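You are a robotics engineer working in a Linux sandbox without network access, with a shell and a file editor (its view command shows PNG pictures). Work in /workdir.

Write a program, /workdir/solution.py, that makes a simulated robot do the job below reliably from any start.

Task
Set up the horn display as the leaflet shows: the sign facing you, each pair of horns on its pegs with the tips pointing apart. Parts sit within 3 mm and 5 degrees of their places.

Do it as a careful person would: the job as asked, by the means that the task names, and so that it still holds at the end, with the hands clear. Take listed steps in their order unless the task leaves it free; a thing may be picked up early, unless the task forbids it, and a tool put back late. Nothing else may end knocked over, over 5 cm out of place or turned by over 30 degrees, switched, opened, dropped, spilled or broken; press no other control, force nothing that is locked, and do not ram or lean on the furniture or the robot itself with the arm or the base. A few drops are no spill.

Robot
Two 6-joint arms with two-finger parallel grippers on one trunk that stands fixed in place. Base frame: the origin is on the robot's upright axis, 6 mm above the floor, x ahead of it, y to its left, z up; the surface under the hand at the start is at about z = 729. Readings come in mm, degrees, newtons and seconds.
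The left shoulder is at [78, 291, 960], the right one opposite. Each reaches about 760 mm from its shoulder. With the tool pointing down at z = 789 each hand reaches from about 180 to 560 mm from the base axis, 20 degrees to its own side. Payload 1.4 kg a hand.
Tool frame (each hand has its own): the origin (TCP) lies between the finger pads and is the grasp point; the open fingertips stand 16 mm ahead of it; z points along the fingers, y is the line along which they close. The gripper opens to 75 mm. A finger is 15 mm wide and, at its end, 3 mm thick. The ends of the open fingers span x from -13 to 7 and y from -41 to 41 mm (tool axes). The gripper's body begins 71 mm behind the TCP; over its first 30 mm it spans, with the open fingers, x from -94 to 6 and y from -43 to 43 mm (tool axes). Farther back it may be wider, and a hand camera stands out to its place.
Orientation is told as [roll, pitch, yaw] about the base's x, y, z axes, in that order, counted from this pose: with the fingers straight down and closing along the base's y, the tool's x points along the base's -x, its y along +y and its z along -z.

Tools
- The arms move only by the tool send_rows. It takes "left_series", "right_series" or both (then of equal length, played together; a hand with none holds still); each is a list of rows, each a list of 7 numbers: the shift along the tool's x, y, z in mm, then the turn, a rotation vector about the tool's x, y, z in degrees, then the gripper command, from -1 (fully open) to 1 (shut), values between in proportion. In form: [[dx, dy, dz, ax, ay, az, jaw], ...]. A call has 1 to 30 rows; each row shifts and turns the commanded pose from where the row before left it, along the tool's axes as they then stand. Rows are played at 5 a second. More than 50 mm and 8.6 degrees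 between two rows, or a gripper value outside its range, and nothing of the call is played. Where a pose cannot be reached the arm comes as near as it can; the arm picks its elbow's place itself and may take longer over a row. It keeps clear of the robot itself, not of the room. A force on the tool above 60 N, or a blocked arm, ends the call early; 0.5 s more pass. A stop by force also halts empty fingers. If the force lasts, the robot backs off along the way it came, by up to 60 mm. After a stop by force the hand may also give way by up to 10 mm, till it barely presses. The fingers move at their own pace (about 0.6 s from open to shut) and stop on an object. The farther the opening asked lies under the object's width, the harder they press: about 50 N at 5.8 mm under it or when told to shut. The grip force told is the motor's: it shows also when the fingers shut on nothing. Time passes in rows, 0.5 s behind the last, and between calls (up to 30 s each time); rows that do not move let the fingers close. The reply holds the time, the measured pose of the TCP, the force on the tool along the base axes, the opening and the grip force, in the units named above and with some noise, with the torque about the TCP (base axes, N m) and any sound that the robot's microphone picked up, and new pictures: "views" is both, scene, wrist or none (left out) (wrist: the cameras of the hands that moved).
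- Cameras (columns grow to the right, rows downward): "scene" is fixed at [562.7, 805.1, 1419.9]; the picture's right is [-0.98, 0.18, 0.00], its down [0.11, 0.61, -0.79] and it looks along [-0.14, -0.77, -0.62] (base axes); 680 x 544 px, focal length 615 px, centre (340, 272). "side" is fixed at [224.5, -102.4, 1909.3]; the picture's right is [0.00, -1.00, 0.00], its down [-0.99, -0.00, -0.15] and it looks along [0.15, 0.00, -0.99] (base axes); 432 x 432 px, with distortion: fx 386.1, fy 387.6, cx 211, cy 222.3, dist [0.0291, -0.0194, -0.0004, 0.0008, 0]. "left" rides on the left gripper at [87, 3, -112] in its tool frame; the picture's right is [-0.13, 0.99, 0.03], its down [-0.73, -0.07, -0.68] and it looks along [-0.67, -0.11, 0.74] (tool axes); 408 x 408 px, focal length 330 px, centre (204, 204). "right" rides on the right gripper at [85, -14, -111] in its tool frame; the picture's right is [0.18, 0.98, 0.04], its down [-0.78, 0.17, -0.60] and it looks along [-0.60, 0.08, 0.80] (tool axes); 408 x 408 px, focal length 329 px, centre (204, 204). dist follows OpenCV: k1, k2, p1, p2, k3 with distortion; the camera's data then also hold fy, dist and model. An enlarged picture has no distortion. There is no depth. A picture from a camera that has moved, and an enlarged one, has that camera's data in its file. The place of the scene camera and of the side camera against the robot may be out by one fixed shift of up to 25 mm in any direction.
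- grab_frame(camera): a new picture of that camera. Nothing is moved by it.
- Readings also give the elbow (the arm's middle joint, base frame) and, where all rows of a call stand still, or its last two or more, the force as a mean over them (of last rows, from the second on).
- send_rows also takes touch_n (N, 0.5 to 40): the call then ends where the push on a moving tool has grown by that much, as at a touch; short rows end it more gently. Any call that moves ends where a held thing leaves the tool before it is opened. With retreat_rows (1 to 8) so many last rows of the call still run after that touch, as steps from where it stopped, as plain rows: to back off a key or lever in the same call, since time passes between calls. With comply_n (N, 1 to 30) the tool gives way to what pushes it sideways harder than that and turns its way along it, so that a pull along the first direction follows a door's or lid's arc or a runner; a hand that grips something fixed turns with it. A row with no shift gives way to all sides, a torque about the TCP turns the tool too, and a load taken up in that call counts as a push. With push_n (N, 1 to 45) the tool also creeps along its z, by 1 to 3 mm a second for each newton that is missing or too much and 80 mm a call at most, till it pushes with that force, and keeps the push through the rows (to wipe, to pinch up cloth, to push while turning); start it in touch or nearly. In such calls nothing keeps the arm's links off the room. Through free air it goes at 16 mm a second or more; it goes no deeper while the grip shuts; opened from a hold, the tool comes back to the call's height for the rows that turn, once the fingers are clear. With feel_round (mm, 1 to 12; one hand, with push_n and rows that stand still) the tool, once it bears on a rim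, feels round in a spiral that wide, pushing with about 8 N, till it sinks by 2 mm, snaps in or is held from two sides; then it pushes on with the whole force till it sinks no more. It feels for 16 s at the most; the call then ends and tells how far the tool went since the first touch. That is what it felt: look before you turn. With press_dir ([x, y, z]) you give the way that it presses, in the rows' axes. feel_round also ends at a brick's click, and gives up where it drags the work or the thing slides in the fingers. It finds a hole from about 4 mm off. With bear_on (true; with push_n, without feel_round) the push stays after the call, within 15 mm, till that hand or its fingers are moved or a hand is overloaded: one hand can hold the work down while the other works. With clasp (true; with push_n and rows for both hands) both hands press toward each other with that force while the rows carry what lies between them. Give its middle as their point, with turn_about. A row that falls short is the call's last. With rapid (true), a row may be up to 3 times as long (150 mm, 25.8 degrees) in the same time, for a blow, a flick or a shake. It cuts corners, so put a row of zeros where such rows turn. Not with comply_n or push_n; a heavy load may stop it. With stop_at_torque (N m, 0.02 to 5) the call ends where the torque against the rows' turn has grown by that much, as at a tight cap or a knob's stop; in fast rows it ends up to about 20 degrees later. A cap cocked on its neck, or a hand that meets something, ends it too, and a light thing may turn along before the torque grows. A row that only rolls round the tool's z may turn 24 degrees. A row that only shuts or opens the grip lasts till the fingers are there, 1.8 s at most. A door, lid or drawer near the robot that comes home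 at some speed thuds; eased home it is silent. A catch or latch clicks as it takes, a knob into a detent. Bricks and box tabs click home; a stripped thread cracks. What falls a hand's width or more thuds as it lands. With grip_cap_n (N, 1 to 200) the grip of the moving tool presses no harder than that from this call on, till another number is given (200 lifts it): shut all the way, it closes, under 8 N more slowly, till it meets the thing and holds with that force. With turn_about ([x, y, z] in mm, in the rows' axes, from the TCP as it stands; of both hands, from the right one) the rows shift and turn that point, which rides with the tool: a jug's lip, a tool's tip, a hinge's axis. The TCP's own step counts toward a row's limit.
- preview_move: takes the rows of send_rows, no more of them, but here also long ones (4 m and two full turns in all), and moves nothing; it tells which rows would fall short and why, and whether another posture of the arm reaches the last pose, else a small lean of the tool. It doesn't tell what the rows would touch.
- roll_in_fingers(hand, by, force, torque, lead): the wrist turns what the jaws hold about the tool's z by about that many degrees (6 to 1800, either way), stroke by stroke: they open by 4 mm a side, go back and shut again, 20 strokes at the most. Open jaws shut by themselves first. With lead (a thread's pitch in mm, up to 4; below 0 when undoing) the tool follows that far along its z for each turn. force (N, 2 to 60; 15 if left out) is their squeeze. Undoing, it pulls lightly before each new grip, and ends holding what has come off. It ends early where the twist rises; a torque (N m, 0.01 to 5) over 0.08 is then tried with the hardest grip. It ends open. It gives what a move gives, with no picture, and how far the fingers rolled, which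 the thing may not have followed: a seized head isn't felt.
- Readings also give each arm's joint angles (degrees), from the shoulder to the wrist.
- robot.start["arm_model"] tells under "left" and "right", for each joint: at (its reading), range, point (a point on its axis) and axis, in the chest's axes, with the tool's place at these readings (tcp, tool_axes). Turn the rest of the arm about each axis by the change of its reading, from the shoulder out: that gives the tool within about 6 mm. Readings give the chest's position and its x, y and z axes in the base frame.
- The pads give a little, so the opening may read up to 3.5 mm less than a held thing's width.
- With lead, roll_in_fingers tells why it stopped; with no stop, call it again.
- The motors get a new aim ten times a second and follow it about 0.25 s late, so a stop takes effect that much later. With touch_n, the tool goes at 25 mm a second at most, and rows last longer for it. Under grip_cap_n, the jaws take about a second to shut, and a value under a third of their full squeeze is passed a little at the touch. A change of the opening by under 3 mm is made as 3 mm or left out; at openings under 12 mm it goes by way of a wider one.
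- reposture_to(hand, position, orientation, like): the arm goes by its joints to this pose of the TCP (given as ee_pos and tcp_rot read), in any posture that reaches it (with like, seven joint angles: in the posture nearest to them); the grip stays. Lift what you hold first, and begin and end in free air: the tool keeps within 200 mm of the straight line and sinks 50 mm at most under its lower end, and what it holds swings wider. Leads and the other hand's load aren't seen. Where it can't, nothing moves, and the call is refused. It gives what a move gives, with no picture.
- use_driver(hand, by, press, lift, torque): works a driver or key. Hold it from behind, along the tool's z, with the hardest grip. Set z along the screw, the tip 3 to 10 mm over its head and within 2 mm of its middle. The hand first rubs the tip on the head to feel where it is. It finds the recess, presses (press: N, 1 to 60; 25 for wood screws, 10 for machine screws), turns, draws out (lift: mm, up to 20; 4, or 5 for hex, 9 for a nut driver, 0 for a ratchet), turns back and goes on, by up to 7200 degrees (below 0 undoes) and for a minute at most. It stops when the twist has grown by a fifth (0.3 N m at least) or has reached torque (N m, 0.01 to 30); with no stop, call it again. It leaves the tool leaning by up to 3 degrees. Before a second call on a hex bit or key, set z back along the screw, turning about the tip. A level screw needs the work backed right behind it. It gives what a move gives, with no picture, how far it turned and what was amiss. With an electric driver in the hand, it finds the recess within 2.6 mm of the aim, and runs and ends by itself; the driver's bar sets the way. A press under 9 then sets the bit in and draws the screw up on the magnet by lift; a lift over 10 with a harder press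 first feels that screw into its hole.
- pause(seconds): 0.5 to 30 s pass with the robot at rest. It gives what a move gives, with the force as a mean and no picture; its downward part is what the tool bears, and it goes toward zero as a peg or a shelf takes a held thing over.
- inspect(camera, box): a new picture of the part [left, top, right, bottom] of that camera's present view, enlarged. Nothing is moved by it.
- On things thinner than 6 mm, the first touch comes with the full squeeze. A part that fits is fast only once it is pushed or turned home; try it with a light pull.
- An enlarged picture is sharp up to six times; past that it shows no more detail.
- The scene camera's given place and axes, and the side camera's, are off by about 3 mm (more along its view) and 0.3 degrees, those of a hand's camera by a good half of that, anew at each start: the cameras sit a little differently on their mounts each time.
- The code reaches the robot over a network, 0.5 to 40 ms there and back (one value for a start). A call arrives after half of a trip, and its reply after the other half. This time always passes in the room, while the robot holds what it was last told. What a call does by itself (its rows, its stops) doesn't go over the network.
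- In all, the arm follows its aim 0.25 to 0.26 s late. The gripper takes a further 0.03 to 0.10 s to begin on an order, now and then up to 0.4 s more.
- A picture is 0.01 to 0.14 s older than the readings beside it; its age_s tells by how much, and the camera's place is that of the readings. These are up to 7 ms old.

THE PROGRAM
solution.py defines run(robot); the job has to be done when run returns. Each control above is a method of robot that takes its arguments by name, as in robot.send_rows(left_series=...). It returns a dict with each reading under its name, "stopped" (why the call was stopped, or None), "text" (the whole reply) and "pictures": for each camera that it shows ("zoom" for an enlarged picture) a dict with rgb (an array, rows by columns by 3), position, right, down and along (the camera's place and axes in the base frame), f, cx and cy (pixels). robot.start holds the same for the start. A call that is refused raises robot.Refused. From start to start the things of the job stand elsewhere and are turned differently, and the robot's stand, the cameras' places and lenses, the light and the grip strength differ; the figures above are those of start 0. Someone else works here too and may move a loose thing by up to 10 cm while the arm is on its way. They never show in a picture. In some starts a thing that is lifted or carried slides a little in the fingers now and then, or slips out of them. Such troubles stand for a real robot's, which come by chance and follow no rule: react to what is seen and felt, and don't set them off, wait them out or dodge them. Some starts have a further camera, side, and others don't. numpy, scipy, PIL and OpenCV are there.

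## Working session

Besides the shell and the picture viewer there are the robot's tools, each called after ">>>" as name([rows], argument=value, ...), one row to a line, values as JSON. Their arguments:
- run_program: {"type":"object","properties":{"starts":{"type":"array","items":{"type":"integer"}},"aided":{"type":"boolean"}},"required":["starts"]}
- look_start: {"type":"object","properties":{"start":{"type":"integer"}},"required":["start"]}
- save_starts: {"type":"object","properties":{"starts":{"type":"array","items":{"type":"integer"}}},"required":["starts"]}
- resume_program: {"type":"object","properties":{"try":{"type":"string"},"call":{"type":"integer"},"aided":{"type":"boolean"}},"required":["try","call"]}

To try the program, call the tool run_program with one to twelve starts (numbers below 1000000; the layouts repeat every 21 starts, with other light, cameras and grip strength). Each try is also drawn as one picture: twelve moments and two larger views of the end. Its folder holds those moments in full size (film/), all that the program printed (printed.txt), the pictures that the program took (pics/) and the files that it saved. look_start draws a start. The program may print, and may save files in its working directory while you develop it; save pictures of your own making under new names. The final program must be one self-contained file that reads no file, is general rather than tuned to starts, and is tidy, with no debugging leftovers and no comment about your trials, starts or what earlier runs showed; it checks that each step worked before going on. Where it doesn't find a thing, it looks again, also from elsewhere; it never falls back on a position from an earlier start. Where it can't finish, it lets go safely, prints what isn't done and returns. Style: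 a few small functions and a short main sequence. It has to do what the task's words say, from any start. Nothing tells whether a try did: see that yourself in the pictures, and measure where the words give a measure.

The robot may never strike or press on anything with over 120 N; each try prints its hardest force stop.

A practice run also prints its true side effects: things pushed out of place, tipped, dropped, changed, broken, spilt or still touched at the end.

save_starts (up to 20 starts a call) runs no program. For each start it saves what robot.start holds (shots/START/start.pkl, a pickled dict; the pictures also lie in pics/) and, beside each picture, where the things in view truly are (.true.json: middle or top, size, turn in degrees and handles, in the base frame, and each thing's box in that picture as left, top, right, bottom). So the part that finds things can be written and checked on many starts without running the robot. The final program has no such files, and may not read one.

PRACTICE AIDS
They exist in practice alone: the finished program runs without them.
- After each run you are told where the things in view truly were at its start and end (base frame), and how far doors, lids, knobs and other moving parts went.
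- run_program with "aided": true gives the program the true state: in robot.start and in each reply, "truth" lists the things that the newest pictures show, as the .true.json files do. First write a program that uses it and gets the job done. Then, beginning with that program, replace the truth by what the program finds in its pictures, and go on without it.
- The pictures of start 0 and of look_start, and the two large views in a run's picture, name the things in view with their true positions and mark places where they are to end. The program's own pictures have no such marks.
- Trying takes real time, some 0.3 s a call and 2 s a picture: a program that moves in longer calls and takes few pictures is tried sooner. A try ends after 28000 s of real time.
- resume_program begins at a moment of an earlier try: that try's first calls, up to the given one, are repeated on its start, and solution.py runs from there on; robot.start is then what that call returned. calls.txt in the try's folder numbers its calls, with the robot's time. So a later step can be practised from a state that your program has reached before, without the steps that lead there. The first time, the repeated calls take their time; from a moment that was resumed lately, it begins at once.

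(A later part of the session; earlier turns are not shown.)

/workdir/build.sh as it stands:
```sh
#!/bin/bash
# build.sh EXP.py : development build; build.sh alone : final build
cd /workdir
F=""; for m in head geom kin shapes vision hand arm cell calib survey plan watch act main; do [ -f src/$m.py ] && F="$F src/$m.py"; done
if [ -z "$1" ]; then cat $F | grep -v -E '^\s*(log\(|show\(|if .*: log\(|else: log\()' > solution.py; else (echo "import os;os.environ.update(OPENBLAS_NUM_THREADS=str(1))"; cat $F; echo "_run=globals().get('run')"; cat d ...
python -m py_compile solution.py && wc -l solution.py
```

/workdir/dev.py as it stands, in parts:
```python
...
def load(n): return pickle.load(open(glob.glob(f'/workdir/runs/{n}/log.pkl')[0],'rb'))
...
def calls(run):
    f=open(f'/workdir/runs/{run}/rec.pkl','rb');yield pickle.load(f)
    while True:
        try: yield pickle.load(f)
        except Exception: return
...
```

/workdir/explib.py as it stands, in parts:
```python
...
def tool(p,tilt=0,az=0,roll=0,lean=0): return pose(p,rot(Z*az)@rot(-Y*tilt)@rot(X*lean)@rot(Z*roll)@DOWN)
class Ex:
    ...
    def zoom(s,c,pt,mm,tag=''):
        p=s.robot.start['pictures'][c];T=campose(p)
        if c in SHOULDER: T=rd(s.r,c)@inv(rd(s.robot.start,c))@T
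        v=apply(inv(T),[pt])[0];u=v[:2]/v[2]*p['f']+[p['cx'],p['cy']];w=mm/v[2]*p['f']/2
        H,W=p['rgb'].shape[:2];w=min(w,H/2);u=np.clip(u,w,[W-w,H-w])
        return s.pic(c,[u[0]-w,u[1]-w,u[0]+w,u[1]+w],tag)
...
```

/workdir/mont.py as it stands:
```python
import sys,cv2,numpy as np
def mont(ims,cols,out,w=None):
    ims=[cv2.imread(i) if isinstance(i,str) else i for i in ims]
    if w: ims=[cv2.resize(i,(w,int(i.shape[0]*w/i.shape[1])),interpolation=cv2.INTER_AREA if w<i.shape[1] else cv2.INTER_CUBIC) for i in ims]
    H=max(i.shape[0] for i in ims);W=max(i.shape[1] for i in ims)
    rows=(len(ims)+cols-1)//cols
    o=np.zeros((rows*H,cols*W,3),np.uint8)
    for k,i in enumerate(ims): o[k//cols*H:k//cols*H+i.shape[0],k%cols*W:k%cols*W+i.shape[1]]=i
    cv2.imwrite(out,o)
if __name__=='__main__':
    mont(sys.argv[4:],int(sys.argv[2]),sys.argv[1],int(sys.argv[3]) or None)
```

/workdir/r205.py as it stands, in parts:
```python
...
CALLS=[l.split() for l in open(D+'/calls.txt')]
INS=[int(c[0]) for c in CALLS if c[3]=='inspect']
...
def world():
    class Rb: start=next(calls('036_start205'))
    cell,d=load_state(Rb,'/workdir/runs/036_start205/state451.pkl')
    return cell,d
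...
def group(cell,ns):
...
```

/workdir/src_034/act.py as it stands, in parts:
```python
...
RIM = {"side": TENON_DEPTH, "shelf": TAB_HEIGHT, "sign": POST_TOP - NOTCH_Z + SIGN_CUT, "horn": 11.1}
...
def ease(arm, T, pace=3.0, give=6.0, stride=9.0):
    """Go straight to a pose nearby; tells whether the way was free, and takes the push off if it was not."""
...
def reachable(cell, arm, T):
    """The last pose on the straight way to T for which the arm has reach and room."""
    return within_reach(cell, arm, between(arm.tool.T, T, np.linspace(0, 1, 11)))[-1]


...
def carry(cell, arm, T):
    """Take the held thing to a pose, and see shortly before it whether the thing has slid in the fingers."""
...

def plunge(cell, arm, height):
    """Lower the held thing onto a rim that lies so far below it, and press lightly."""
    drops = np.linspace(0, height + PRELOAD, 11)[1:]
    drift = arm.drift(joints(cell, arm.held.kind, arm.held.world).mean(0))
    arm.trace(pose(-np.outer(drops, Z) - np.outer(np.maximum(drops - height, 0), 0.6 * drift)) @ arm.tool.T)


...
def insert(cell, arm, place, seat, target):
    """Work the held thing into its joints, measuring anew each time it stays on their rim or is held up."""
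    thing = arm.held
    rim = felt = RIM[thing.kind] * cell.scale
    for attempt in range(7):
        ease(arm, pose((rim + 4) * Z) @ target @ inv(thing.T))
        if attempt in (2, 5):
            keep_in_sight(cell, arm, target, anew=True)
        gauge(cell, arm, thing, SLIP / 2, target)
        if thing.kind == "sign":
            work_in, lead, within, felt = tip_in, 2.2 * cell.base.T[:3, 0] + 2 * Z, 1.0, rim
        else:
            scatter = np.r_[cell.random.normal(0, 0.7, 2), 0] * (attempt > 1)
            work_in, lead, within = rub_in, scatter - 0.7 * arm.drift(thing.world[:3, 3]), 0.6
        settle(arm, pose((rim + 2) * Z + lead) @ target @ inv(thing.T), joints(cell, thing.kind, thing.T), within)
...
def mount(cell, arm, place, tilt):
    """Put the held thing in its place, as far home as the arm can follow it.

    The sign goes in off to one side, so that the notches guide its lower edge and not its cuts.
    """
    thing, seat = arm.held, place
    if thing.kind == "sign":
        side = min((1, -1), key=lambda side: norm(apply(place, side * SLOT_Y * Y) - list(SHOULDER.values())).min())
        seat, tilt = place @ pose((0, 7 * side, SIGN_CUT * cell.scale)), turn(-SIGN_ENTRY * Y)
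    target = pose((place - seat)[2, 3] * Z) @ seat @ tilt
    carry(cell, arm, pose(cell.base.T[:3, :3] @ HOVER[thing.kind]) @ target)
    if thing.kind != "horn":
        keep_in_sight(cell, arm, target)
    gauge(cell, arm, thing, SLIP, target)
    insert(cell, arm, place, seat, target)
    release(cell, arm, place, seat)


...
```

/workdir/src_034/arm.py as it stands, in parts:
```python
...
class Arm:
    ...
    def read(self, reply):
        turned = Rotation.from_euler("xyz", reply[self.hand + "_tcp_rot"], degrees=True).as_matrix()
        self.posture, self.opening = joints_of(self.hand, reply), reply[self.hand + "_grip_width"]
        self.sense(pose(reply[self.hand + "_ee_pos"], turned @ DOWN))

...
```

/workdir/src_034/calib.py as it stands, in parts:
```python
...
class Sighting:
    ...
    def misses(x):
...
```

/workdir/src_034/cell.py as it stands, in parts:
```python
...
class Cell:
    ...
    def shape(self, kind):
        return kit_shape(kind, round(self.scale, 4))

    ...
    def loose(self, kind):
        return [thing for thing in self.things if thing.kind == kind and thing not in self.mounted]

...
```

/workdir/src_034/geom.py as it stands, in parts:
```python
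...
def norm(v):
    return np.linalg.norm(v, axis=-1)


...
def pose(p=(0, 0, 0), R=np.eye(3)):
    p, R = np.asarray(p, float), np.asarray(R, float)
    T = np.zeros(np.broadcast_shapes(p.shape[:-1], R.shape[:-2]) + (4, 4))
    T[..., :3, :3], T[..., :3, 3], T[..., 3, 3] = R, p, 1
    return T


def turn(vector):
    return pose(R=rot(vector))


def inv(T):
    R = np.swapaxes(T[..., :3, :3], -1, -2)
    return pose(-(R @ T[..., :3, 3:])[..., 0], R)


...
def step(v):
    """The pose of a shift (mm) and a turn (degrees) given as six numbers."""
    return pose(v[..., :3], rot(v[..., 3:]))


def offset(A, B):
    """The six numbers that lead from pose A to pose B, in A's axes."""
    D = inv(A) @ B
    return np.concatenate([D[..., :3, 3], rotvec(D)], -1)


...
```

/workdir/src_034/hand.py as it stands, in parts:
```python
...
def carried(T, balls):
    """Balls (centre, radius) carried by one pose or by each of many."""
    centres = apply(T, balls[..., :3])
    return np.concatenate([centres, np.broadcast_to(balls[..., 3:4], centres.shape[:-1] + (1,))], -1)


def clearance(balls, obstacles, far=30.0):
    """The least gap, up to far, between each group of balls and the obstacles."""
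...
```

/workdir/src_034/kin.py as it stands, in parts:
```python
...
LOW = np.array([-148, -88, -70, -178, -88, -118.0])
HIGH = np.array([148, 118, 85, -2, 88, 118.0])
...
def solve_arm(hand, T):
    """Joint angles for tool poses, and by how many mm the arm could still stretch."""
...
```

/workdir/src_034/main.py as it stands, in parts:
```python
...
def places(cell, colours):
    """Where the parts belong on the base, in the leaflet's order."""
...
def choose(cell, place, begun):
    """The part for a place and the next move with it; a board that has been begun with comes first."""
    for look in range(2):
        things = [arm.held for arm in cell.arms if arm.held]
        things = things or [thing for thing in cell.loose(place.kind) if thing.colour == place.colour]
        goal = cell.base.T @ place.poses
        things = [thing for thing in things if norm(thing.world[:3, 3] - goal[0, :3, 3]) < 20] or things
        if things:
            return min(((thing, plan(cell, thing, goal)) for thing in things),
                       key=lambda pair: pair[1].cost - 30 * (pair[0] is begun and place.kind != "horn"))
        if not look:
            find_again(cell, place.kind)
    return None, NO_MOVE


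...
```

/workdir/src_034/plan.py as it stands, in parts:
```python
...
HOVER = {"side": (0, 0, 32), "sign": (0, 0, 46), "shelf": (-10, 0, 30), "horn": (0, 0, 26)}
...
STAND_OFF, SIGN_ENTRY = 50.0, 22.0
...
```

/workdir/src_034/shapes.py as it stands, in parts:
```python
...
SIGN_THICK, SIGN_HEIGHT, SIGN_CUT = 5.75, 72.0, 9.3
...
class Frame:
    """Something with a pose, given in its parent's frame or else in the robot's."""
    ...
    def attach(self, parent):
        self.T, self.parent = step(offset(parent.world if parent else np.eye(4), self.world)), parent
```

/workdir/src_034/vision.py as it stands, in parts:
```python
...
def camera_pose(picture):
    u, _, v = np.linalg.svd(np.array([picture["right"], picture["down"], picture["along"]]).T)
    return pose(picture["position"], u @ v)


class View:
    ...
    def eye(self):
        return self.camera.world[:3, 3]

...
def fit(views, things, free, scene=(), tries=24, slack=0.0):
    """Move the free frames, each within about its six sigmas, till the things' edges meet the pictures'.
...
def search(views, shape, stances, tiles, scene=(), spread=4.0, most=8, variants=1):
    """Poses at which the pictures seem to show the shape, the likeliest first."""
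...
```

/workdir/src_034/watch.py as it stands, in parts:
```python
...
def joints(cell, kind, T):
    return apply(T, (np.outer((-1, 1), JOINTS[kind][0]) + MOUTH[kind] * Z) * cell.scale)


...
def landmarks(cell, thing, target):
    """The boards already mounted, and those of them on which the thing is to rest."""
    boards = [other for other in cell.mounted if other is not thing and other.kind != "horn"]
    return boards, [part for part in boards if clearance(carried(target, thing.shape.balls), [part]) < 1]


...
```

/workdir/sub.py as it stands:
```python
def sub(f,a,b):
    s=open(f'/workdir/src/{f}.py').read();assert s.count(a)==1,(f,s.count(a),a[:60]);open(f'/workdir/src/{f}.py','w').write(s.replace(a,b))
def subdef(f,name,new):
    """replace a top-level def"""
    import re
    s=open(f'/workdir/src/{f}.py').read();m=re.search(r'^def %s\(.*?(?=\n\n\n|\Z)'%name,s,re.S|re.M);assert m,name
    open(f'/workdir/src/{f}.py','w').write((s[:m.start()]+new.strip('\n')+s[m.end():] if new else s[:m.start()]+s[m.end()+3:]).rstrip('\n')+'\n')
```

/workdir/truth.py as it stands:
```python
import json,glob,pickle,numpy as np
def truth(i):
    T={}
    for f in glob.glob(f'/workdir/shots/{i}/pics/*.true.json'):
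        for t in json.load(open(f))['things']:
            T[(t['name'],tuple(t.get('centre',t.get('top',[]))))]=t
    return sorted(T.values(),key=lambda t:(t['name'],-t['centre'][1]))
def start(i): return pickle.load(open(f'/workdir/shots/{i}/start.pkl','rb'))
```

View /workdir/tmp/m.png

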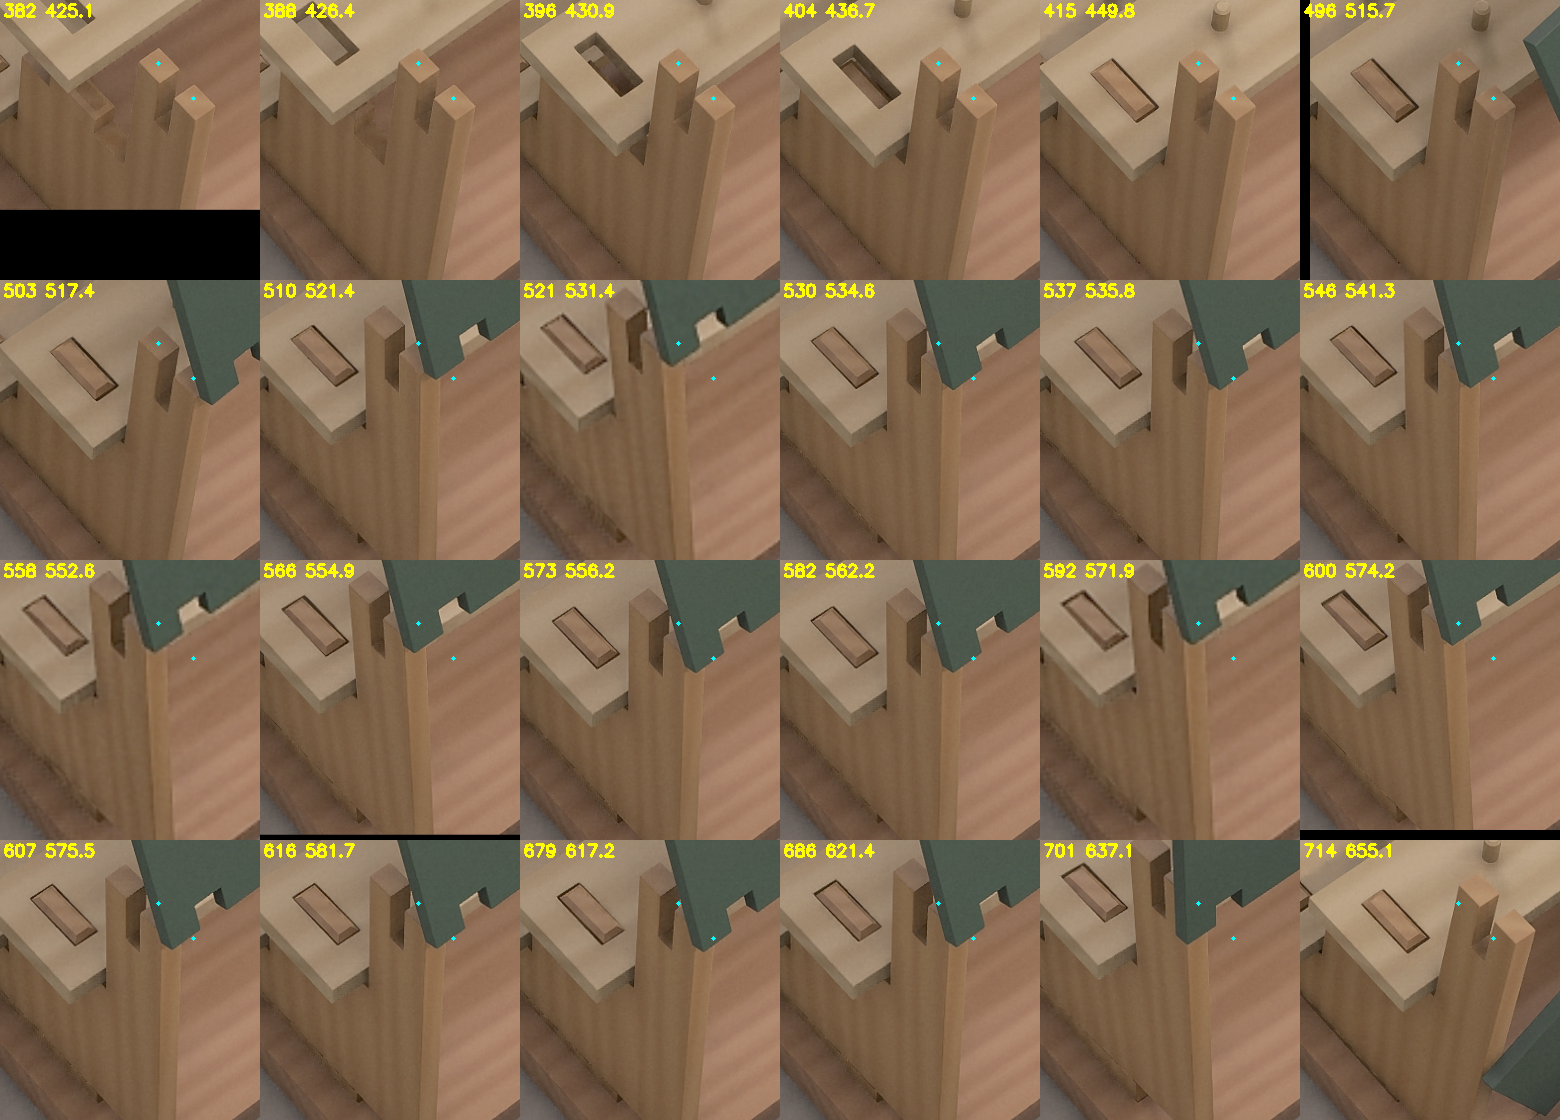

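```bash
cd /workdir; cat > tmp/a.py <<'E'
from r205 import *
cell,d=world()
sign=cell.loose('sign')[0];P=[p for p in places(cell,d['colours']) if p.kind=='sign'][0];place=cell.base.T@P.poses[0]
seat=place@pose((0,7,SIGN_CUT*cell.scale));target=pose((place-seat)[2,3]*Z)@seat@turn(-SIGN_ENTRY*Y)
boards,sup=landmarks(cell,sign,target);L=cell.arms[0];L.opening=5.4
rnd=np.random.default_rng(0);out={};ims=[]
print(' '.join('%s:%s'%(c[0],c[3][0]) for c in CALLS[478:525]),RIM['sign']*cell.scale,HOVER)
G=[];
for n in INS:
    if 490<n<514:
        if G and G[-1][-1]==n-1: G[-1].append(n)
        else: G.append([n])
inhand=None
for ns in G:
    sign.parent=None
    shots=group(cell,ns);ext=[]
    sign.T=L.tool.T@step(np.array([ 30.7,1.9,79.3,-88.2,-85.1,57.2]))
    for s,own in shots:
        if s is L: continue
        piv=Frame(pose(sign.middle))
        for v in own: v.camera.attach(piv)
        m=fit(own,boards,{piv:loose(2,.3)},cell.things,40);ext+=own
    T0=sign.T;res=[];print(ns,'by readings',misses(cell,sign,target).ravel(),L.posture)
    for k in range(10):
        sign.T=T0@step(rnd.normal(0,[3,3,3,2,2,2]));fit(ext,[sign],{sign:loose(4,2)},cell.things,24,1);m=fit(ext,[sign],{sign:loose(1,1)},cell.things,8);res.append((m[0,0],sign.T))
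    res.sort(key=lambda r:-r[0]);sign.T=res[0][1]
    print('  ',[round(float(r[0]),2) for r in res[:4]],'miss',misses(cell,sign,target).ravel(),'off',offset(target,sign.T))
E
python - < tmp/a.py; grep -n 'HOVER' src/*.py; sed -n '/^def advance/,/^def [a-z_]*(/p;/^def travel/,/^def [a-z_]*(/p' src/cell.py; sed -n '112,187p' src/arm.py
```

```text
479:s 480:s 481:s 482:s 483:i 484:i 485:i 486:i 487:i 488:i 489:i 490:s 491:s 492:s 493:s 494:i 495:i 496:i 497:i 498:i 499:s 500:i 501:i 502:i 503:i 504:i 505:i 506:s 507:i 508:i 509:i 510:i 511:i 512:i 513:s 514:s 515:s 516:s 517:s 518:s 519:s 520:s 521:i 522:i 523:i 524:i 525:s 32.82158776919198 {'side': (0, 0, 32), 'sign': (0, 0, 46), 'shelf': (-10, 0, 30), 'horn': (0, 0, 26)}
[494, 495, 496, 497, 498] by readings [53.7 26.7 20.1 22.4 21.3 37.8] [-15.7  24.5  11.7 -87.9 -43.9 -60.4]
   [0.77, 0.77, 0.76, 0.76] miss [48.5 23.7 16.9 23.5 19.2 39.1] off [45.5 18.2 11.9  6.9 -6.5  3. ]
[500, 501, 502, 503, 504, 505] by readings [17.7 11.  36.8  1.5  9.  39. ] [-15.2  23.3  11.7 -85.  -50.4 -57. ]
   [0.79, 0.78, 0.78, 0.78] miss [15.2  9.  33.9  2.9  7.6 40.2] off [22.9  7.5 30.7  2.3 -0.4  2. ]
[507, 508, 509, 510, 511, 512] by readings [ 7.1  2.9 43.8  2.4  2.4 39.2] [-15.1  23.8  11.5 -85.3 -53.2 -58.2]
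   [0.79, 0.79, 0.79, 0.79] miss [ 8.3  4.6 41.8  4.5  4.3 39.1] off [21.4  3.9 34.9 -0.2 -0.9  1. ]
src/act.py:83:    if not ease(arm, reachable(cell, arm, pose(HOVER[thing.kind][2] * Z) @ arm.tool.T), 4, 11, 14):
src/act.py:265:    carry(cell, arm, pose(cell.base.T[:3, :3] @ HOVER[thing.kind]) @ target)
src/act.py:307:    hover = pose(HOVER[thing.kind][2] * Z) @ target
src/plan.py:8:HOVER = {"side": (0, 0, 32), "sign": (0, 0, 46), "shelf": (-10, 0, 30), "horn": (0, 0, 26)}
src/plan.py:134:    T, lift = poses[:, None] @ (grips.tilt @ grips.pose), HOVER[thing.kind][2] * Z
def travel(cell, arm, goal, short=0):
    """Take the arm to a posture, or so many steps short of it, slowly where it is near things."""
    if abs(goal - arm.posture).max() > 0.7:
        router, fastest = Router(cell, arm, goal), 46
        stops = router.find()
        if arm.held and abs(goal - arm.posture).max() > 12:
            stops, fastest = router.lowered(stops), 24 if arm.held.kind == "horn" else fastest
        postures, gaps = map(np.concatenate, zip(*(router.leg(a, b)[:2] for a, b in zip(stops, stops[1:]))))
        paces, end = np.clip(1.6 * ndimage.minimum_filter1d(gaps, 5), 14, fastest), len(postures) - short
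        if end > 1:
            arm.follow(postures[:end], paces[:end])


def rest(cell, arm, *coming):
def advance(cell, arm, T, short=0):
    """Take the tool to a pose; the other arm, unless it holds something, first makes room."""
    goal, other = arm.reach(T)[0], cell.other(arm)
    if not other.held:
        rest(cell, other, goal)
    travel(cell, arm, goal, short)


def face(cell, arm, points, distance, earlier=(), facing=Z, stretched=False):
        x, y, _ = point - SHOULDER[self.hand]
        self.rest = np.array([np.clip(np.degrees(np.arctan2(y, x)), -40, 40), -17, 14, -6, 0, 0])

    def opened(self, opening):
        return self.hand_balls[:, :4] + np.multiply.outer(opening / 2, np.outer(self.hand_balls[:, 4], (0, 1, 0, 0)))

    def balls(self, q, opening, load=None):
        """Balls that fill the arm and its load in each posture."""
        links = true_frames(self.hand, q, self.flaws)
        tool = links[-1] @ self.bias
        groups = [carried(links[j], np.array(balls, float)) for j, balls in LIMB_BALLS.items()]
        groups += [carried(tool, self.opened(np.minimum(opening, FULL_OPEN)))]
        return np.concatenate(groups + ([carried(tool @ load.T, load.shape.balls)] if load else []), -2)

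    def gaps(self, q, balls, obstacles, far=30.0):
        """How far each of the arm's balls is from the obstacles and, beyond the wrist, from the upper arm."""
        local = apply(inv(frames(self.hand, q)[1]), balls[..., :3])
        own = norm(local - np.clip(local, 0, LINKS[2])) - balls[..., 3] - UPPER_ARM_GIRTH
        own[..., :LIMB_BALL_COUNT] = far
        return np.minimum(own, clearance(balls[..., None, :], obstacles, far))

    @property
    def lag(self):
        """How far the tool stands off its command."""
        return self.sensed[:3, 3] - self.aim[:3, 3]

    def drift(self, point):
        """How far a point on the tool skids sideways for each mm that it is pressed down on a smooth face."""
        moved = frames(self.hand, self.posture + np.eye(6))[-1] - frames(self.hand, self.posture)[-1]
        levers = apply(moved @ inv(self.tool.T), [point])[:, 0]
        give = SOFTNESS * levers[:, 2] @ levers
        return give / give[2] - Z

    def send(self, steps, jaw=None, **options):
        """Play steps of the tool, while the jaws go evenly to another opening if one is given."""
        before, self.jaw = self.jaw, self.jaw if jaw is None else min(jaw, FULL_OPEN)
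        rows = np.column_stack([steps, 1 - 2 * np.linspace(before, self.jaw, len(steps) + 1)[1:] / FULL_OPEN]).tolist()
        for first in range(0, len(rows), 30):
            try:
                reply = self.robot.send_rows(**{self.hand + "_series": rows[first:first + 30]}, **options)
            except self.robot.Refused as refusal:
                raise Trouble(f"the {self.hand} arm refused to move ({refusal})") from refusal
            self.read(reply)
            self.aim = functools.reduce(np.matmul, step(steps[first:first + 30]), self.aim)
            if reply["stopped"] or "out of reach" in reply["text"]:
                self.aim = self.sensed
                log('STOP', reply["stopped"], reply["text"][-400:])
                raise Trouble(f"the {self.hand} arm was stopped ({reply['stopped'] or 'out of reach'})")

    def follow(self, postures, paces):
        """Go through closely spaced postures, at so many mm a row."""
        poses = frames(self.hand, postures)[-1]
        moves = offset(poses[:-1], poses[1:])
        rows = np.max([norm(moves[:, :3]) / paces[1:], norm(moves[:, 3:]) / np.minimum(paces[1:] / 3, 7.6),
                       abs(np.diff(postures, axis=0)).max(1) / 11], 0)
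        clock = np.concatenate([[0], np.cumsum(rows + 1e-6)])
        ticks = np.linspace(0, clock[-1], int(clock[-1]) + 2)
        poses = frames(self.hand, np.column_stack([np.interp(ticks, clock, q) for q in postures.T]))[-1]
        poses = poses @ step(np.linspace(offset(poses[0], self.aim), 0, len(poses)))
        self.send(offset(poses[:-1], poses[1:]))

    def slide(self, T, pace=15.0, **options):
        """Go straight to a pose nearby, at so many mm a row."""
        here, there = frames(self.hand, self.reach(np.array([self.tool.T, T]))[0])[-1]
        move = offset(here, there)
        rows = int(max(norm(move[:3]) / pace, norm(move[3:]) / min(pace / 3, 8))) + 1
        poses = between(here, there, np.linspace(0, 1, rows + 1))
        self.send(offset(poses[:-1], poses[1:]), **options)

    def trace(self, poses):
        """Go through close poses, one in each row."""
        poses = frames(self.hand, self.reach(np.concatenate([[self.tool.T], poses]))[0])[-1]
        self.send(offset(poses[:-1], poses[1:]))

    def set_jaw(self, opening, **options):
        self.send(np.zeros((1, 6)), opening, **options)
```

```bash
cd /workdir && cat > tmp/a.py <<'E'
import glob,re,numpy as np
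from dev import *
np.set_printoptions(precision=1,suppress=True,linewidth=170)
R={'sign':[],'shelf':[],'side':[]}
for f in sorted(glob.glob('runs/02[6-9]_*/log.txt')+glob.glob('runs/03*/log.txt')):
    kind=None;armed=False
    for l in open(f):
        m=re.search(r'== mount \S+ \w+ (\w+)',l)
        if m: kind=m.group(1);armed=True
        elif '==' in l: armed=False
        if armed and kind in R and '  off [' in l:
            o=np.array(l.split('off [')[1].split(']')[0].split(),float);armed=False
            tg=turn(-SIGN_ENTRY*Y) if kind=='sign' else np.eye(4)
            class C: scale=1
            m=joints(C,kind,tg@step(o))-joints(C,kind,tg);R[kind].append((m[:,2].min()-RIM[kind],norm(m[:,:2]).max(),f.split('/')[1]))
for k,v in R.items():
    v.sort();print(k,len(v),'lowest over rim',np.array([x[0] for x in v[:12]]),'lateral of these',np.array([x[1] for x in v[:12]]),'median',np.median([x[:2] for x in v],0),'max lat',np.sort([x[1] for x in v])[-5:])
E
python - < tmp/a.py
```

```text
sign 67 lowest over rim [2.  3.  5.2 6.  6.9 7.  7.3 7.4 7.6 7.8 8.7 8.9] lateral of these [6.3 9.8 2.6 3.2 5.1 1.5 4.6 4.1 4.4 5.8 5.2 3.7] median [11.6  4.4] max lat [7.1 8.6 8.7 8.9 9.8]
shelf 146 lowest over rim [ 4.5 13.1 14.2 14.5 14.5 14.7 15.1 15.4 15.4 15.5 15.7 15.7] lateral of these [12.6 11.3  5.3 10.2 10.7 11.8 11.5 12.1  4.7 16.1 11.2  8.7] median [18.7 11.3] max lat [15.7 15.8 16.1 16.1 16.9]
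side 148 lowest over rim [11.  11.5 11.8 12.1 12.2 12.6 12.6 12.8 12.9 13.  13.3 13.6] lateral of these [2.4 1.9 4.  3.  3.3 4.6 5.1 1.9 2.2 5.9 4.  8.6] median [16.9  3.4] max lat [ 8.6  8.6  9.2 10.4 10.9]
```

```bash
cd /workdir && cat > tmp/a.py <<'E'
import glob,re,numpy as np,ast
from dev import *
np.set_printoptions(precision=2,suppress=True,linewidth=170)
R={'sign':[],'shelf':[],'side':[],'horn':[]};rooms=[]
for f in sorted(glob.glob('runs/02[6-9]_*/log.txt')+glob.glob('runs/03*/log.txt')):
    L=open(f).read().split('\n');d=os.path.dirname(f);armed=None
    for l,nx in zip(L,L[1:]):
        m=re.search(r'== mount \S+ (\w+) sign',l)
        if m: armed=m.group(1)
        elif '==' in l: armed=None
        m=re.match(r'\[(\d+)\] meas (\w+) \[.*?\] (\[\[.*?\]\])',l)
        if m and '  off [' in nx:
            a=np.array(ast.literal_eval(m.group(3)));s=a.prod(1)/(a[:,1]+10)
            if len(s)>1: R[m.group(2)].append((round(s[1:].min(),2),round(s[1:].max(),2),int(a[1:][s[1:].argmin(),1]),f.split('/')[1][:3]+'_'+d.split('start')[1],m.group(1)))
            if armed:
                try:
                    C=[c.split() for c in open(d+'/calls.txt')];I=[int(c[0]) for c in C if c[3]=='inspect']
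                    F=dict(zip(I,sorted(glob.glob(d+'/pics/*zoom.json'),key=lambda f:int(os.path.basename(f).split('_')[0]))))
                    n=int(m.group(1))
                    while n-1 in F: n-=1
                    st=pickle.load(open(glob.glob(d+'/state*.pkl')[0],'rb'));T=camera_pose(json.load(open(F[n])))@inv(st['arms'][armed=='right'][2])
                    (q,r),(q2,r2)=solve_arm(armed,T),solve_arm(armed,pose(14*Z)@T);rooms.append((r2,r,np.minimum(q2-LOW,HIGH-q2).min(),np.minimum(q-LOW,HIGH-q).min()))
                except Exception as e: pass
                armed=None
for k in ('sign','shelf'):
    v=sorted(R[k]);print(k,len(v),[tuple(float(y) if isinstance(y,float) else y for y in x) for x in v[:14]],np.percentile([x[0] for x in v],[5,10,50]))
print(len(rooms));print(np.array(sorted(rooms)[:8]).round(0));print(np.array(sorted(rooms,key=lambda r:r[2])[:5]).round(0))
E
python - < tmp/a.py; sed -n '1,16p;122,160p' src/plan.py; sed -n '75,125p' src/cell.py
```

```text
sign 313 [(0.0, 0.74, 0, '030_133', '721'), (0.0, 0.74, 0, '030_133', '727'), (0.0, 0.77, 0, '030_133', '738'), (0.1, 0.17, 302, '030_128', '667'), (0.17, 0.19, 307, '029_110', '789'), (0.23, 0.44, 151, '026_64', '667'), (0.41, 0.69, 52, '032_149', '471'), (0.42, 0.71, 259, '027_101', '481'), (0.44, 0.46, 243, '028_115', '606'), (0.44, 0.51, 199, '028_115', '649'), (0.45, 0.74, 99, '028_118', '637'), (0.46, 0.48, 197, '028_115', '637'), (0.46, 0.64, 248, '028_115', '685'), (0.46, 0.76, 56, '026_76', '553')] [0.48 0.55 0.69]
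shelf 492 [(0.0, 0.65, 0, '030_129', '644'), (0.0, 0.66, 0, '029_108', '301'), (0.0, 0.67, 0, '028_108', '293'), (0.0, 0.68, 0, '030_129', '633'), (0.0, 0.68, 0, '033_172', '412'), (0.0, 0.7, 0, '026_63', '418'), (0.0, 0.7, 0, '027_63', '381'), (0.0, 0.7, 0, '028_105', '366'), (0.0, 0.7, 0, '028_108', '301'), (0.0, 0.71, 0, '029_108', '309'), (0.0, 0.71, 0, '032_149', '301'), (0.0, 0.71, 0, '032_149', '319'), (0.0, 0.72, 0, '026_63', '426'), (0.0, 0.72, 0, '026_71', '281')] [0.   0.   0.65]
20
[[23. 25.  7.  7.]
 [27. 34. 17. 17.]
 [47. 52. 12. 12.]
 [50. 56. 26. 26.]
 [52. 57. 12. 12.]
 [55. 58.  8.  8.]
 [66. 73. 10. 10.]
 [67. 74. 12. 12.]]
[[ 23.  25.   7.   7.]
 [ 84.  91.   7.   7.]
 [ 55.  58.   8.   8.]
 [ 66.  73.  10.  10.]
 [113. 120.  10.  10.]]


# ---------------------------------------------------------------- choosing grips
# A grip: the tool's pose on the part, how the open hand stands aside from that pose,
# how the part is tilted when it is put down, the width held, and a cost.
GRIP = np.dtype([*((name, float, (4, 4)) for name in ("pose", "aside", "tilt")), ("width", float), ("cost", float)])
SPARE = {"side": 26, "sign": 24, "shelf": 10, "horn": 11}
HOVER = {"side": (0, 0, 32), "sign": (0, 0, 46), "shelf": (-10, 0, 30), "horn": (0, 0, 26)}
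MOUTH = {"side": -TENON_DEPTH, "sign": 0.0, "shelf": -SHELF_THICK, "horn": 0.0}
LEANS = {"shelf": {0: 0, 2: 0.5, 4: 1.1, 6: 2, 8: 3.7, 10: 6.7},
         "sign": {2: 0, 5: 0.5, 8: 1.3, 10: 2.5, 12: 4.5, 14: 7, 16: 11}}
STAND_OFF, SIGN_ENTRY = 50.0, 22.0
FACE_ON = np.add.outer((90, -90), range(-45, 46, 5)).ravel()
Move = collections.namedtuple("Move", "cost how arm grip target next_grip", defaults=[None] * 5)
NO_MOVE = Move(np.inf)

    gaps = np.array([(apply(T @ grips.pose, balls[..., :3])[..., 2] - balls[..., 3]).min(-1) for T in tipped])
    choice = ((tips[:, None] / 10) ** 2 + 6 * np.exp(-gaps / 2)).argmin(0), np.arange(len(grips))
    grips.tilt, grips.cost = tipped[choice], grips.cost + (tips[choice[0]] / 10) ** 2
    return grips[gaps[choice] > 1]


def rate(cell, arm, thing, poses, grips, stations=5):
    """The cost of having the thing in each grip at each pose.

    It is high where joints or fingers have little room, and where a step has failed before.
    The arm has to reach so many stations: hovering, halfway down, there, and twice backed off.
    """
    T, lift = poses[:, None] @ (grips.tilt @ grips.pose), HOVER[thing.kind][2] * Z
    body = arm.hand_balls[arm.hand_balls[:, 3] > 15]
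    floors = np.minimum(cell.grounded(poses[:, :3, 3])[:, 2:], cell.mat.world[2, 3])
    above = (T[..., 2, :3] @ body[:, :3].T + T[..., 2, 3:] - body[:, 3]).min(-1) > floors - 1
    room = np.zeros(above.shape)
    room[above] = arm.reach(pose(lift) @ T[above])[1]
    costs, at = np.where(room > 1, grips.cost + 12 / np.maximum(room, 1), np.inf), np.nonzero(room > 1)
    if stations > 1 and len(at[0]):
        shut, opened = T[at], T[at] @ grips.aside[at[1]]
        postures, rooms = arm.reach(np.array([pose(lift) @ shut, pose(lift / 2) @ shut]
                                             + [opened @ pose(-back * STAND_OFF * Z) for back in (0, 0.4, 1)]))
        room = rooms[:stations].min(0)
        obstacles = cell.obstacles(thing) + cell.other(arm).parts(cell.other(arm).rest)
        gaps = np.where(room > 1, 12.0, -9)
        for station in (2, 0, 1, 3, 4):
            live = gaps > -1
            if live.any():
                balls = arm.balls(postures[station, live], grips.width[at[1][live]] + SPARE[thing.kind] * (station > 1))
                gaps[live] = np.minimum(gaps[live], arm.gaps(postures[station, live], balls, obstacles, 12).min(1))
        cramped = 12 / np.maximum(room, 1) + 6 * np.exp(-np.maximum(gaps, -1) / 2) + (rooms.min(0) < 1)
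        tried = sum(np.exp(-(((T[at] - mishap) * [2, 2, 2, 0.01]) ** 2).sum((1, 2))) for mishap in cell.mishaps)
        costs[at] = np.where(gaps > -1, grips.cost[at[1]] + cramped + tried, np.inf)
    return costs


def usable(cell, arm, thing, T, grips, stations=5):
    """The grips that work on the thing at a pose, with the cost of that added."""
        self.ends, self.daring = np.array([arm.posture, goal]), 0.0
        self.obstacles = cell.obstacles(arm.held) + cell.other(arm).parts()
        self.end_balls = arm.balls(self.ends, arm.opening, arm.held)
        self.end_gaps = arm.gaps(self.ends, self.end_balls, self.obstacles)
        if self.end_gaps[1].min() < -6:
            raise Trouble("there is no room for the arm")

    def leg(self, a, b):
        """Closely spaced postures from a to b, their gaps, and how many in a row are wide enough."""
        postures = np.linspace(a, b, int(norm((b - a) * self.LEVERS) / 14) + 3)
        balls = self.arm.balls(postures, self.arm.opening, self.arm.held)
        gaps = self.arm.gaps(postures, balls, self.obstacles)
        floor = np.minimum(self.end_gaps - 1 - 4 * self.daring ** 2, 1 - 2 * self.daring)[:, None]
        needed = np.minimum((floor + (0.08 - 0.06 * self.daring) * norm(balls - self.end_balls[:, None])).min(0), 18)
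        return postures, gaps.min(1), np.append((gaps >= needed).all(1), False).argmin()

    def is_free(self, a, b):
        postures, _, free = self.leg(a, b)
        return free == len(postures)

    def branch(self, path):
        """The path with one more free leg, mostly upward and toward the shoulder."""
        T = self.arm.tool_at(path[-1])
        ways = [Z, Z, -T[:3, 2], unit(SHOULDER[self.arm.hand] - T[:3, 3])]
        shift = unit(self.random.random(4) ** 2 @ ways + self.random.normal(0, 0.15, 3)) * self.random.uniform(30, 200)
        q, room = self.arm.reach(pose(shift) @ T)
        if room < 2 or self.random.random() < 0.25:
            q = path[-1] + self.random.random(6) * (self.arm.rest - path[-1]) + self.random.normal(0, 10, 6)
        postures, _, free = self.leg(path[-1], np.clip(q, LOW + 2, HIGH - 2))
        return path + [postures[free - 1]] if free > 2 else path

    def find(self):
        """Grow ways from both ends till they meet; the margins narrow if that takes long."""
        trees = [[[end]] for end in self.ends]
        for attempt in range(900):
            tree, facing, self.daring = trees[attempt % 2], trees[1 - attempt % 2], np.clip(attempt / 500 - 0.6, 0, 1)
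            if attempt:
                tree.append(self.branch(tree[int(len(tree) * self.random.random() ** 2)]))
            nearest = min(facing, key=lambda path: norm((path[-1] - tree[-1][-1]) * self.LEVERS))
            for path in (nearest, facing[-1]):
                if self.is_free(tree[-1][-1], path[-1]):
                    return self.shortened((tree[-1] + path[::-1])[::-1 if attempt % 2 else 1])
        raise Trouble("no free way was found for the arm")

    def shortened(self, stops):
        if len(stops) < 3:
            return stops
        to = next(i for i in range(len(stops) - 1, 0, -1) if i == 1 or self.is_free(stops[0], stops[i]))
        return stops[:1] + self.shortened(stops[to:])

    def hazard(self, a, b):
```

```bash
cd /workdir && cat > tmp/a.py <<'E'
from sub import *
sub('act','''def plunge(cell, arm, height):''','''def come_over(cell, arm, target, rim):
    """Bring the held thing just over its joints' rim; it is lifted first if it hangs low beside them."""
    left = misses(cell, arm.held, target)
    lift = (rim + np.minimum(norm(left[:, :2]), 12) - left[:, 2]).max()
    log('  lift', lift, left.ravel())
    if lift > 3:
        ease(arm, reachable(cell, arm, pose(lift * Z) @ arm.tool.T))
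    ease(arm, pose((rim + 4) * Z) @ target @ inv(arm.held.T))


def plunge(cell, arm, height):''')
sub('act','''        ease(arm, pose((rim + 4) * Z) @ target @ inv(thing.T))
        if attempt in''','''        come_over(cell, arm, target, rim)
        if attempt in''')
sub('act','''    The sign goes in off to one side, so that the notches guide its lower edge and not its cuts.
    """
    thing, seat = arm.held, place
''','''    The sign comes in high, since its far end trails the hand and could hook a post. It goes in off to one side,
    so that the notches guide its lower edge and not its cuts.
    """
    thing, seat, hover = arm.held, place, cell.base.T[:3, :3] @ HOVER[arm.held.kind]
''')
sub('act','''        seat, tilt = place @ pose((0, 7 * side, SIGN_CUT * cell.scale)), turn(-SIGN_ENTRY * Y)
''','''        seat, tilt, hover = place @ pose((0, 7 * side, SIGN_CUT * cell.scale)), turn(-SIGN_ENTRY * Y), hover + 14 * Z
''')
sub('act','''carry(cell, arm, pose(cell.base.T[:3, :3] @ HOVER[thing.kind]) @ target)''','''carry(cell, arm, pose(hover) @ target)''')
sub('main','''    """The part for a place and the next move with it; a board that has been begun with comes first."""''','''    """The part for a place and the next move with it: one that is in the way there, or else a board begun with."""''')
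sub('main','''if norm(thing.world[:3, 3] - goal[0, :3, 3]) < 20] or things''','''if clearance(carried(goal[0], thing.shape.balls), [thing]) < 5] or things''')
E
python - < tmp/a.py; sed -i 's/"""The part for a place and the next move with it: one that is in the way there, or else a board begun with."""/"""The part for a place and the next move with it; one that is in the way, or a board begun with, comes first."""/' src/main.py; diff -r src_034 src
cat > tmp/a.py <<'E'
from r205 import *
cell,d=world();W=places(cell,d['colours'])
for P in W[:7]+W[7:9]:
    g=cell.base.T@P.poses;sh=cell.shape(P.kind);f=lambda T:float(clearance(carried(g[0],sh.balls),[Frame(T,sh)]))
    print(P.name,'home %.0f on rim %.0f'%(f(g[0]),f(pose((RIM[P.kind]+1)*Z)@g[0])),'loose',np.sort([f(t.world) for t in cell.loose(P.kind)])[:2],'other places',np.sort([f(cell.base.T@Q.poses[0]) for Q in W if Q.kind==P.kind and Q is not P])[:3])
E
python - < tmp/a.py
```

```text
diff -r src_034/act.py src/act.py
115a116,125
> def come_over(cell, arm, target, rim):
>     """Bring the held thing just over its joints' rim; it is lifted first if it hangs low beside them."""
>     left = misses(cell, arm.held, target)
>     lift = (rim + np.minimum(norm(left[:, :2]), 12) - left[:, 2]).max()
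>     log('  lift', lift, left.ravel())
>     if lift > 3:
>         ease(arm, reachable(cell, arm, pose(lift * Z) @ arm.tool.T))
>     ease(arm, pose((rim + 4) * Z) @ target @ inv(arm.held.T))
> 
> 
208c218
<         ease(arm, pose((rim + 4) * Z) @ target @ inv(thing.T))
---
>         come_over(cell, arm, target, rim)
258c268,269
<     The sign goes in off to one side, so that the notches guide its lower edge and not its cuts.
---
>     The sign comes in high, since its far end trails the hand and could hook a post. It goes in off to one side,
>     so that the notches guide its lower edge and not its cuts.
260c271
<     thing, seat = arm.held, place
---
>     thing, seat, hover = arm.held, place, cell.base.T[:3, :3] @ HOVER[arm.held.kind]
263c274
<         seat, tilt = place @ pose((0, 7 * side, SIGN_CUT * cell.scale)), turn(-SIGN_ENTRY * Y)
---
>         seat, tilt, hover = place @ pose((0, 7 * side, SIGN_CUT * cell.scale)), turn(-SIGN_ENTRY * Y), hover + 14 * Z
265c276
<     carry(cell, arm, pose(cell.base.T[:3, :3] @ HOVER[thing.kind]) @ target)
---
>     carry(cell, arm, pose(hover) @ target)
diff -r src_034/main.py src/main.py
51c51
<     """The part for a place and the next move with it; a board that has been begun with comes first."""
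---
>     """The part for a place and the next move with it; one that is in the way, or a board begun with, comes first."""
56c56
<         things = [thing for thing in things if norm(thing.world[:3, 3] - goal[0, :3, 3]) < 20] or things
---
>         things = [thing for thing in things if clearance(carried(goal[0], thing.shape.balls), [thing]) < 5] or things
left side home -9 on rim -9 loose [] other places [30.]
right side home -9 on rim -9 loose [] other places [30.]
lower shelf home -5 on rim -7 loose [] other places [26.6]
upper shelf home -5 on rim -7 loose [] other places [24.7]
sign home -6 on rim -6 loose [30.] other places []
left black horn home -18 on rim -17 loose [30. 30.] other places [13.2 28.8 30. ]
right blue horn home -18 on rim -17 loose [30. 30.] other places [13.2 28.8 30. ]
right black horn home -18 on rim -17 loose [30. 30.] other places [13.2 20.9 28.8]
left blue horn home -18 on rim -17 loose [30. 30.] other places [13.2 20.9 28.8]
```

```bash
cd /workdir && bash build.sh && python lint.py solution.py | grep -v UNDEF; diff tmp/solution_034.py solution.py | grep -c '^[<>]'; grep -n -E '^\s*(log|show)\(' solution.py; cp solution.py tmp/solution_037.py
```

```text
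2596 solution.py
BIG adjust 31
BIG all_grips 35
BIG measure 38
244 functions
24
```

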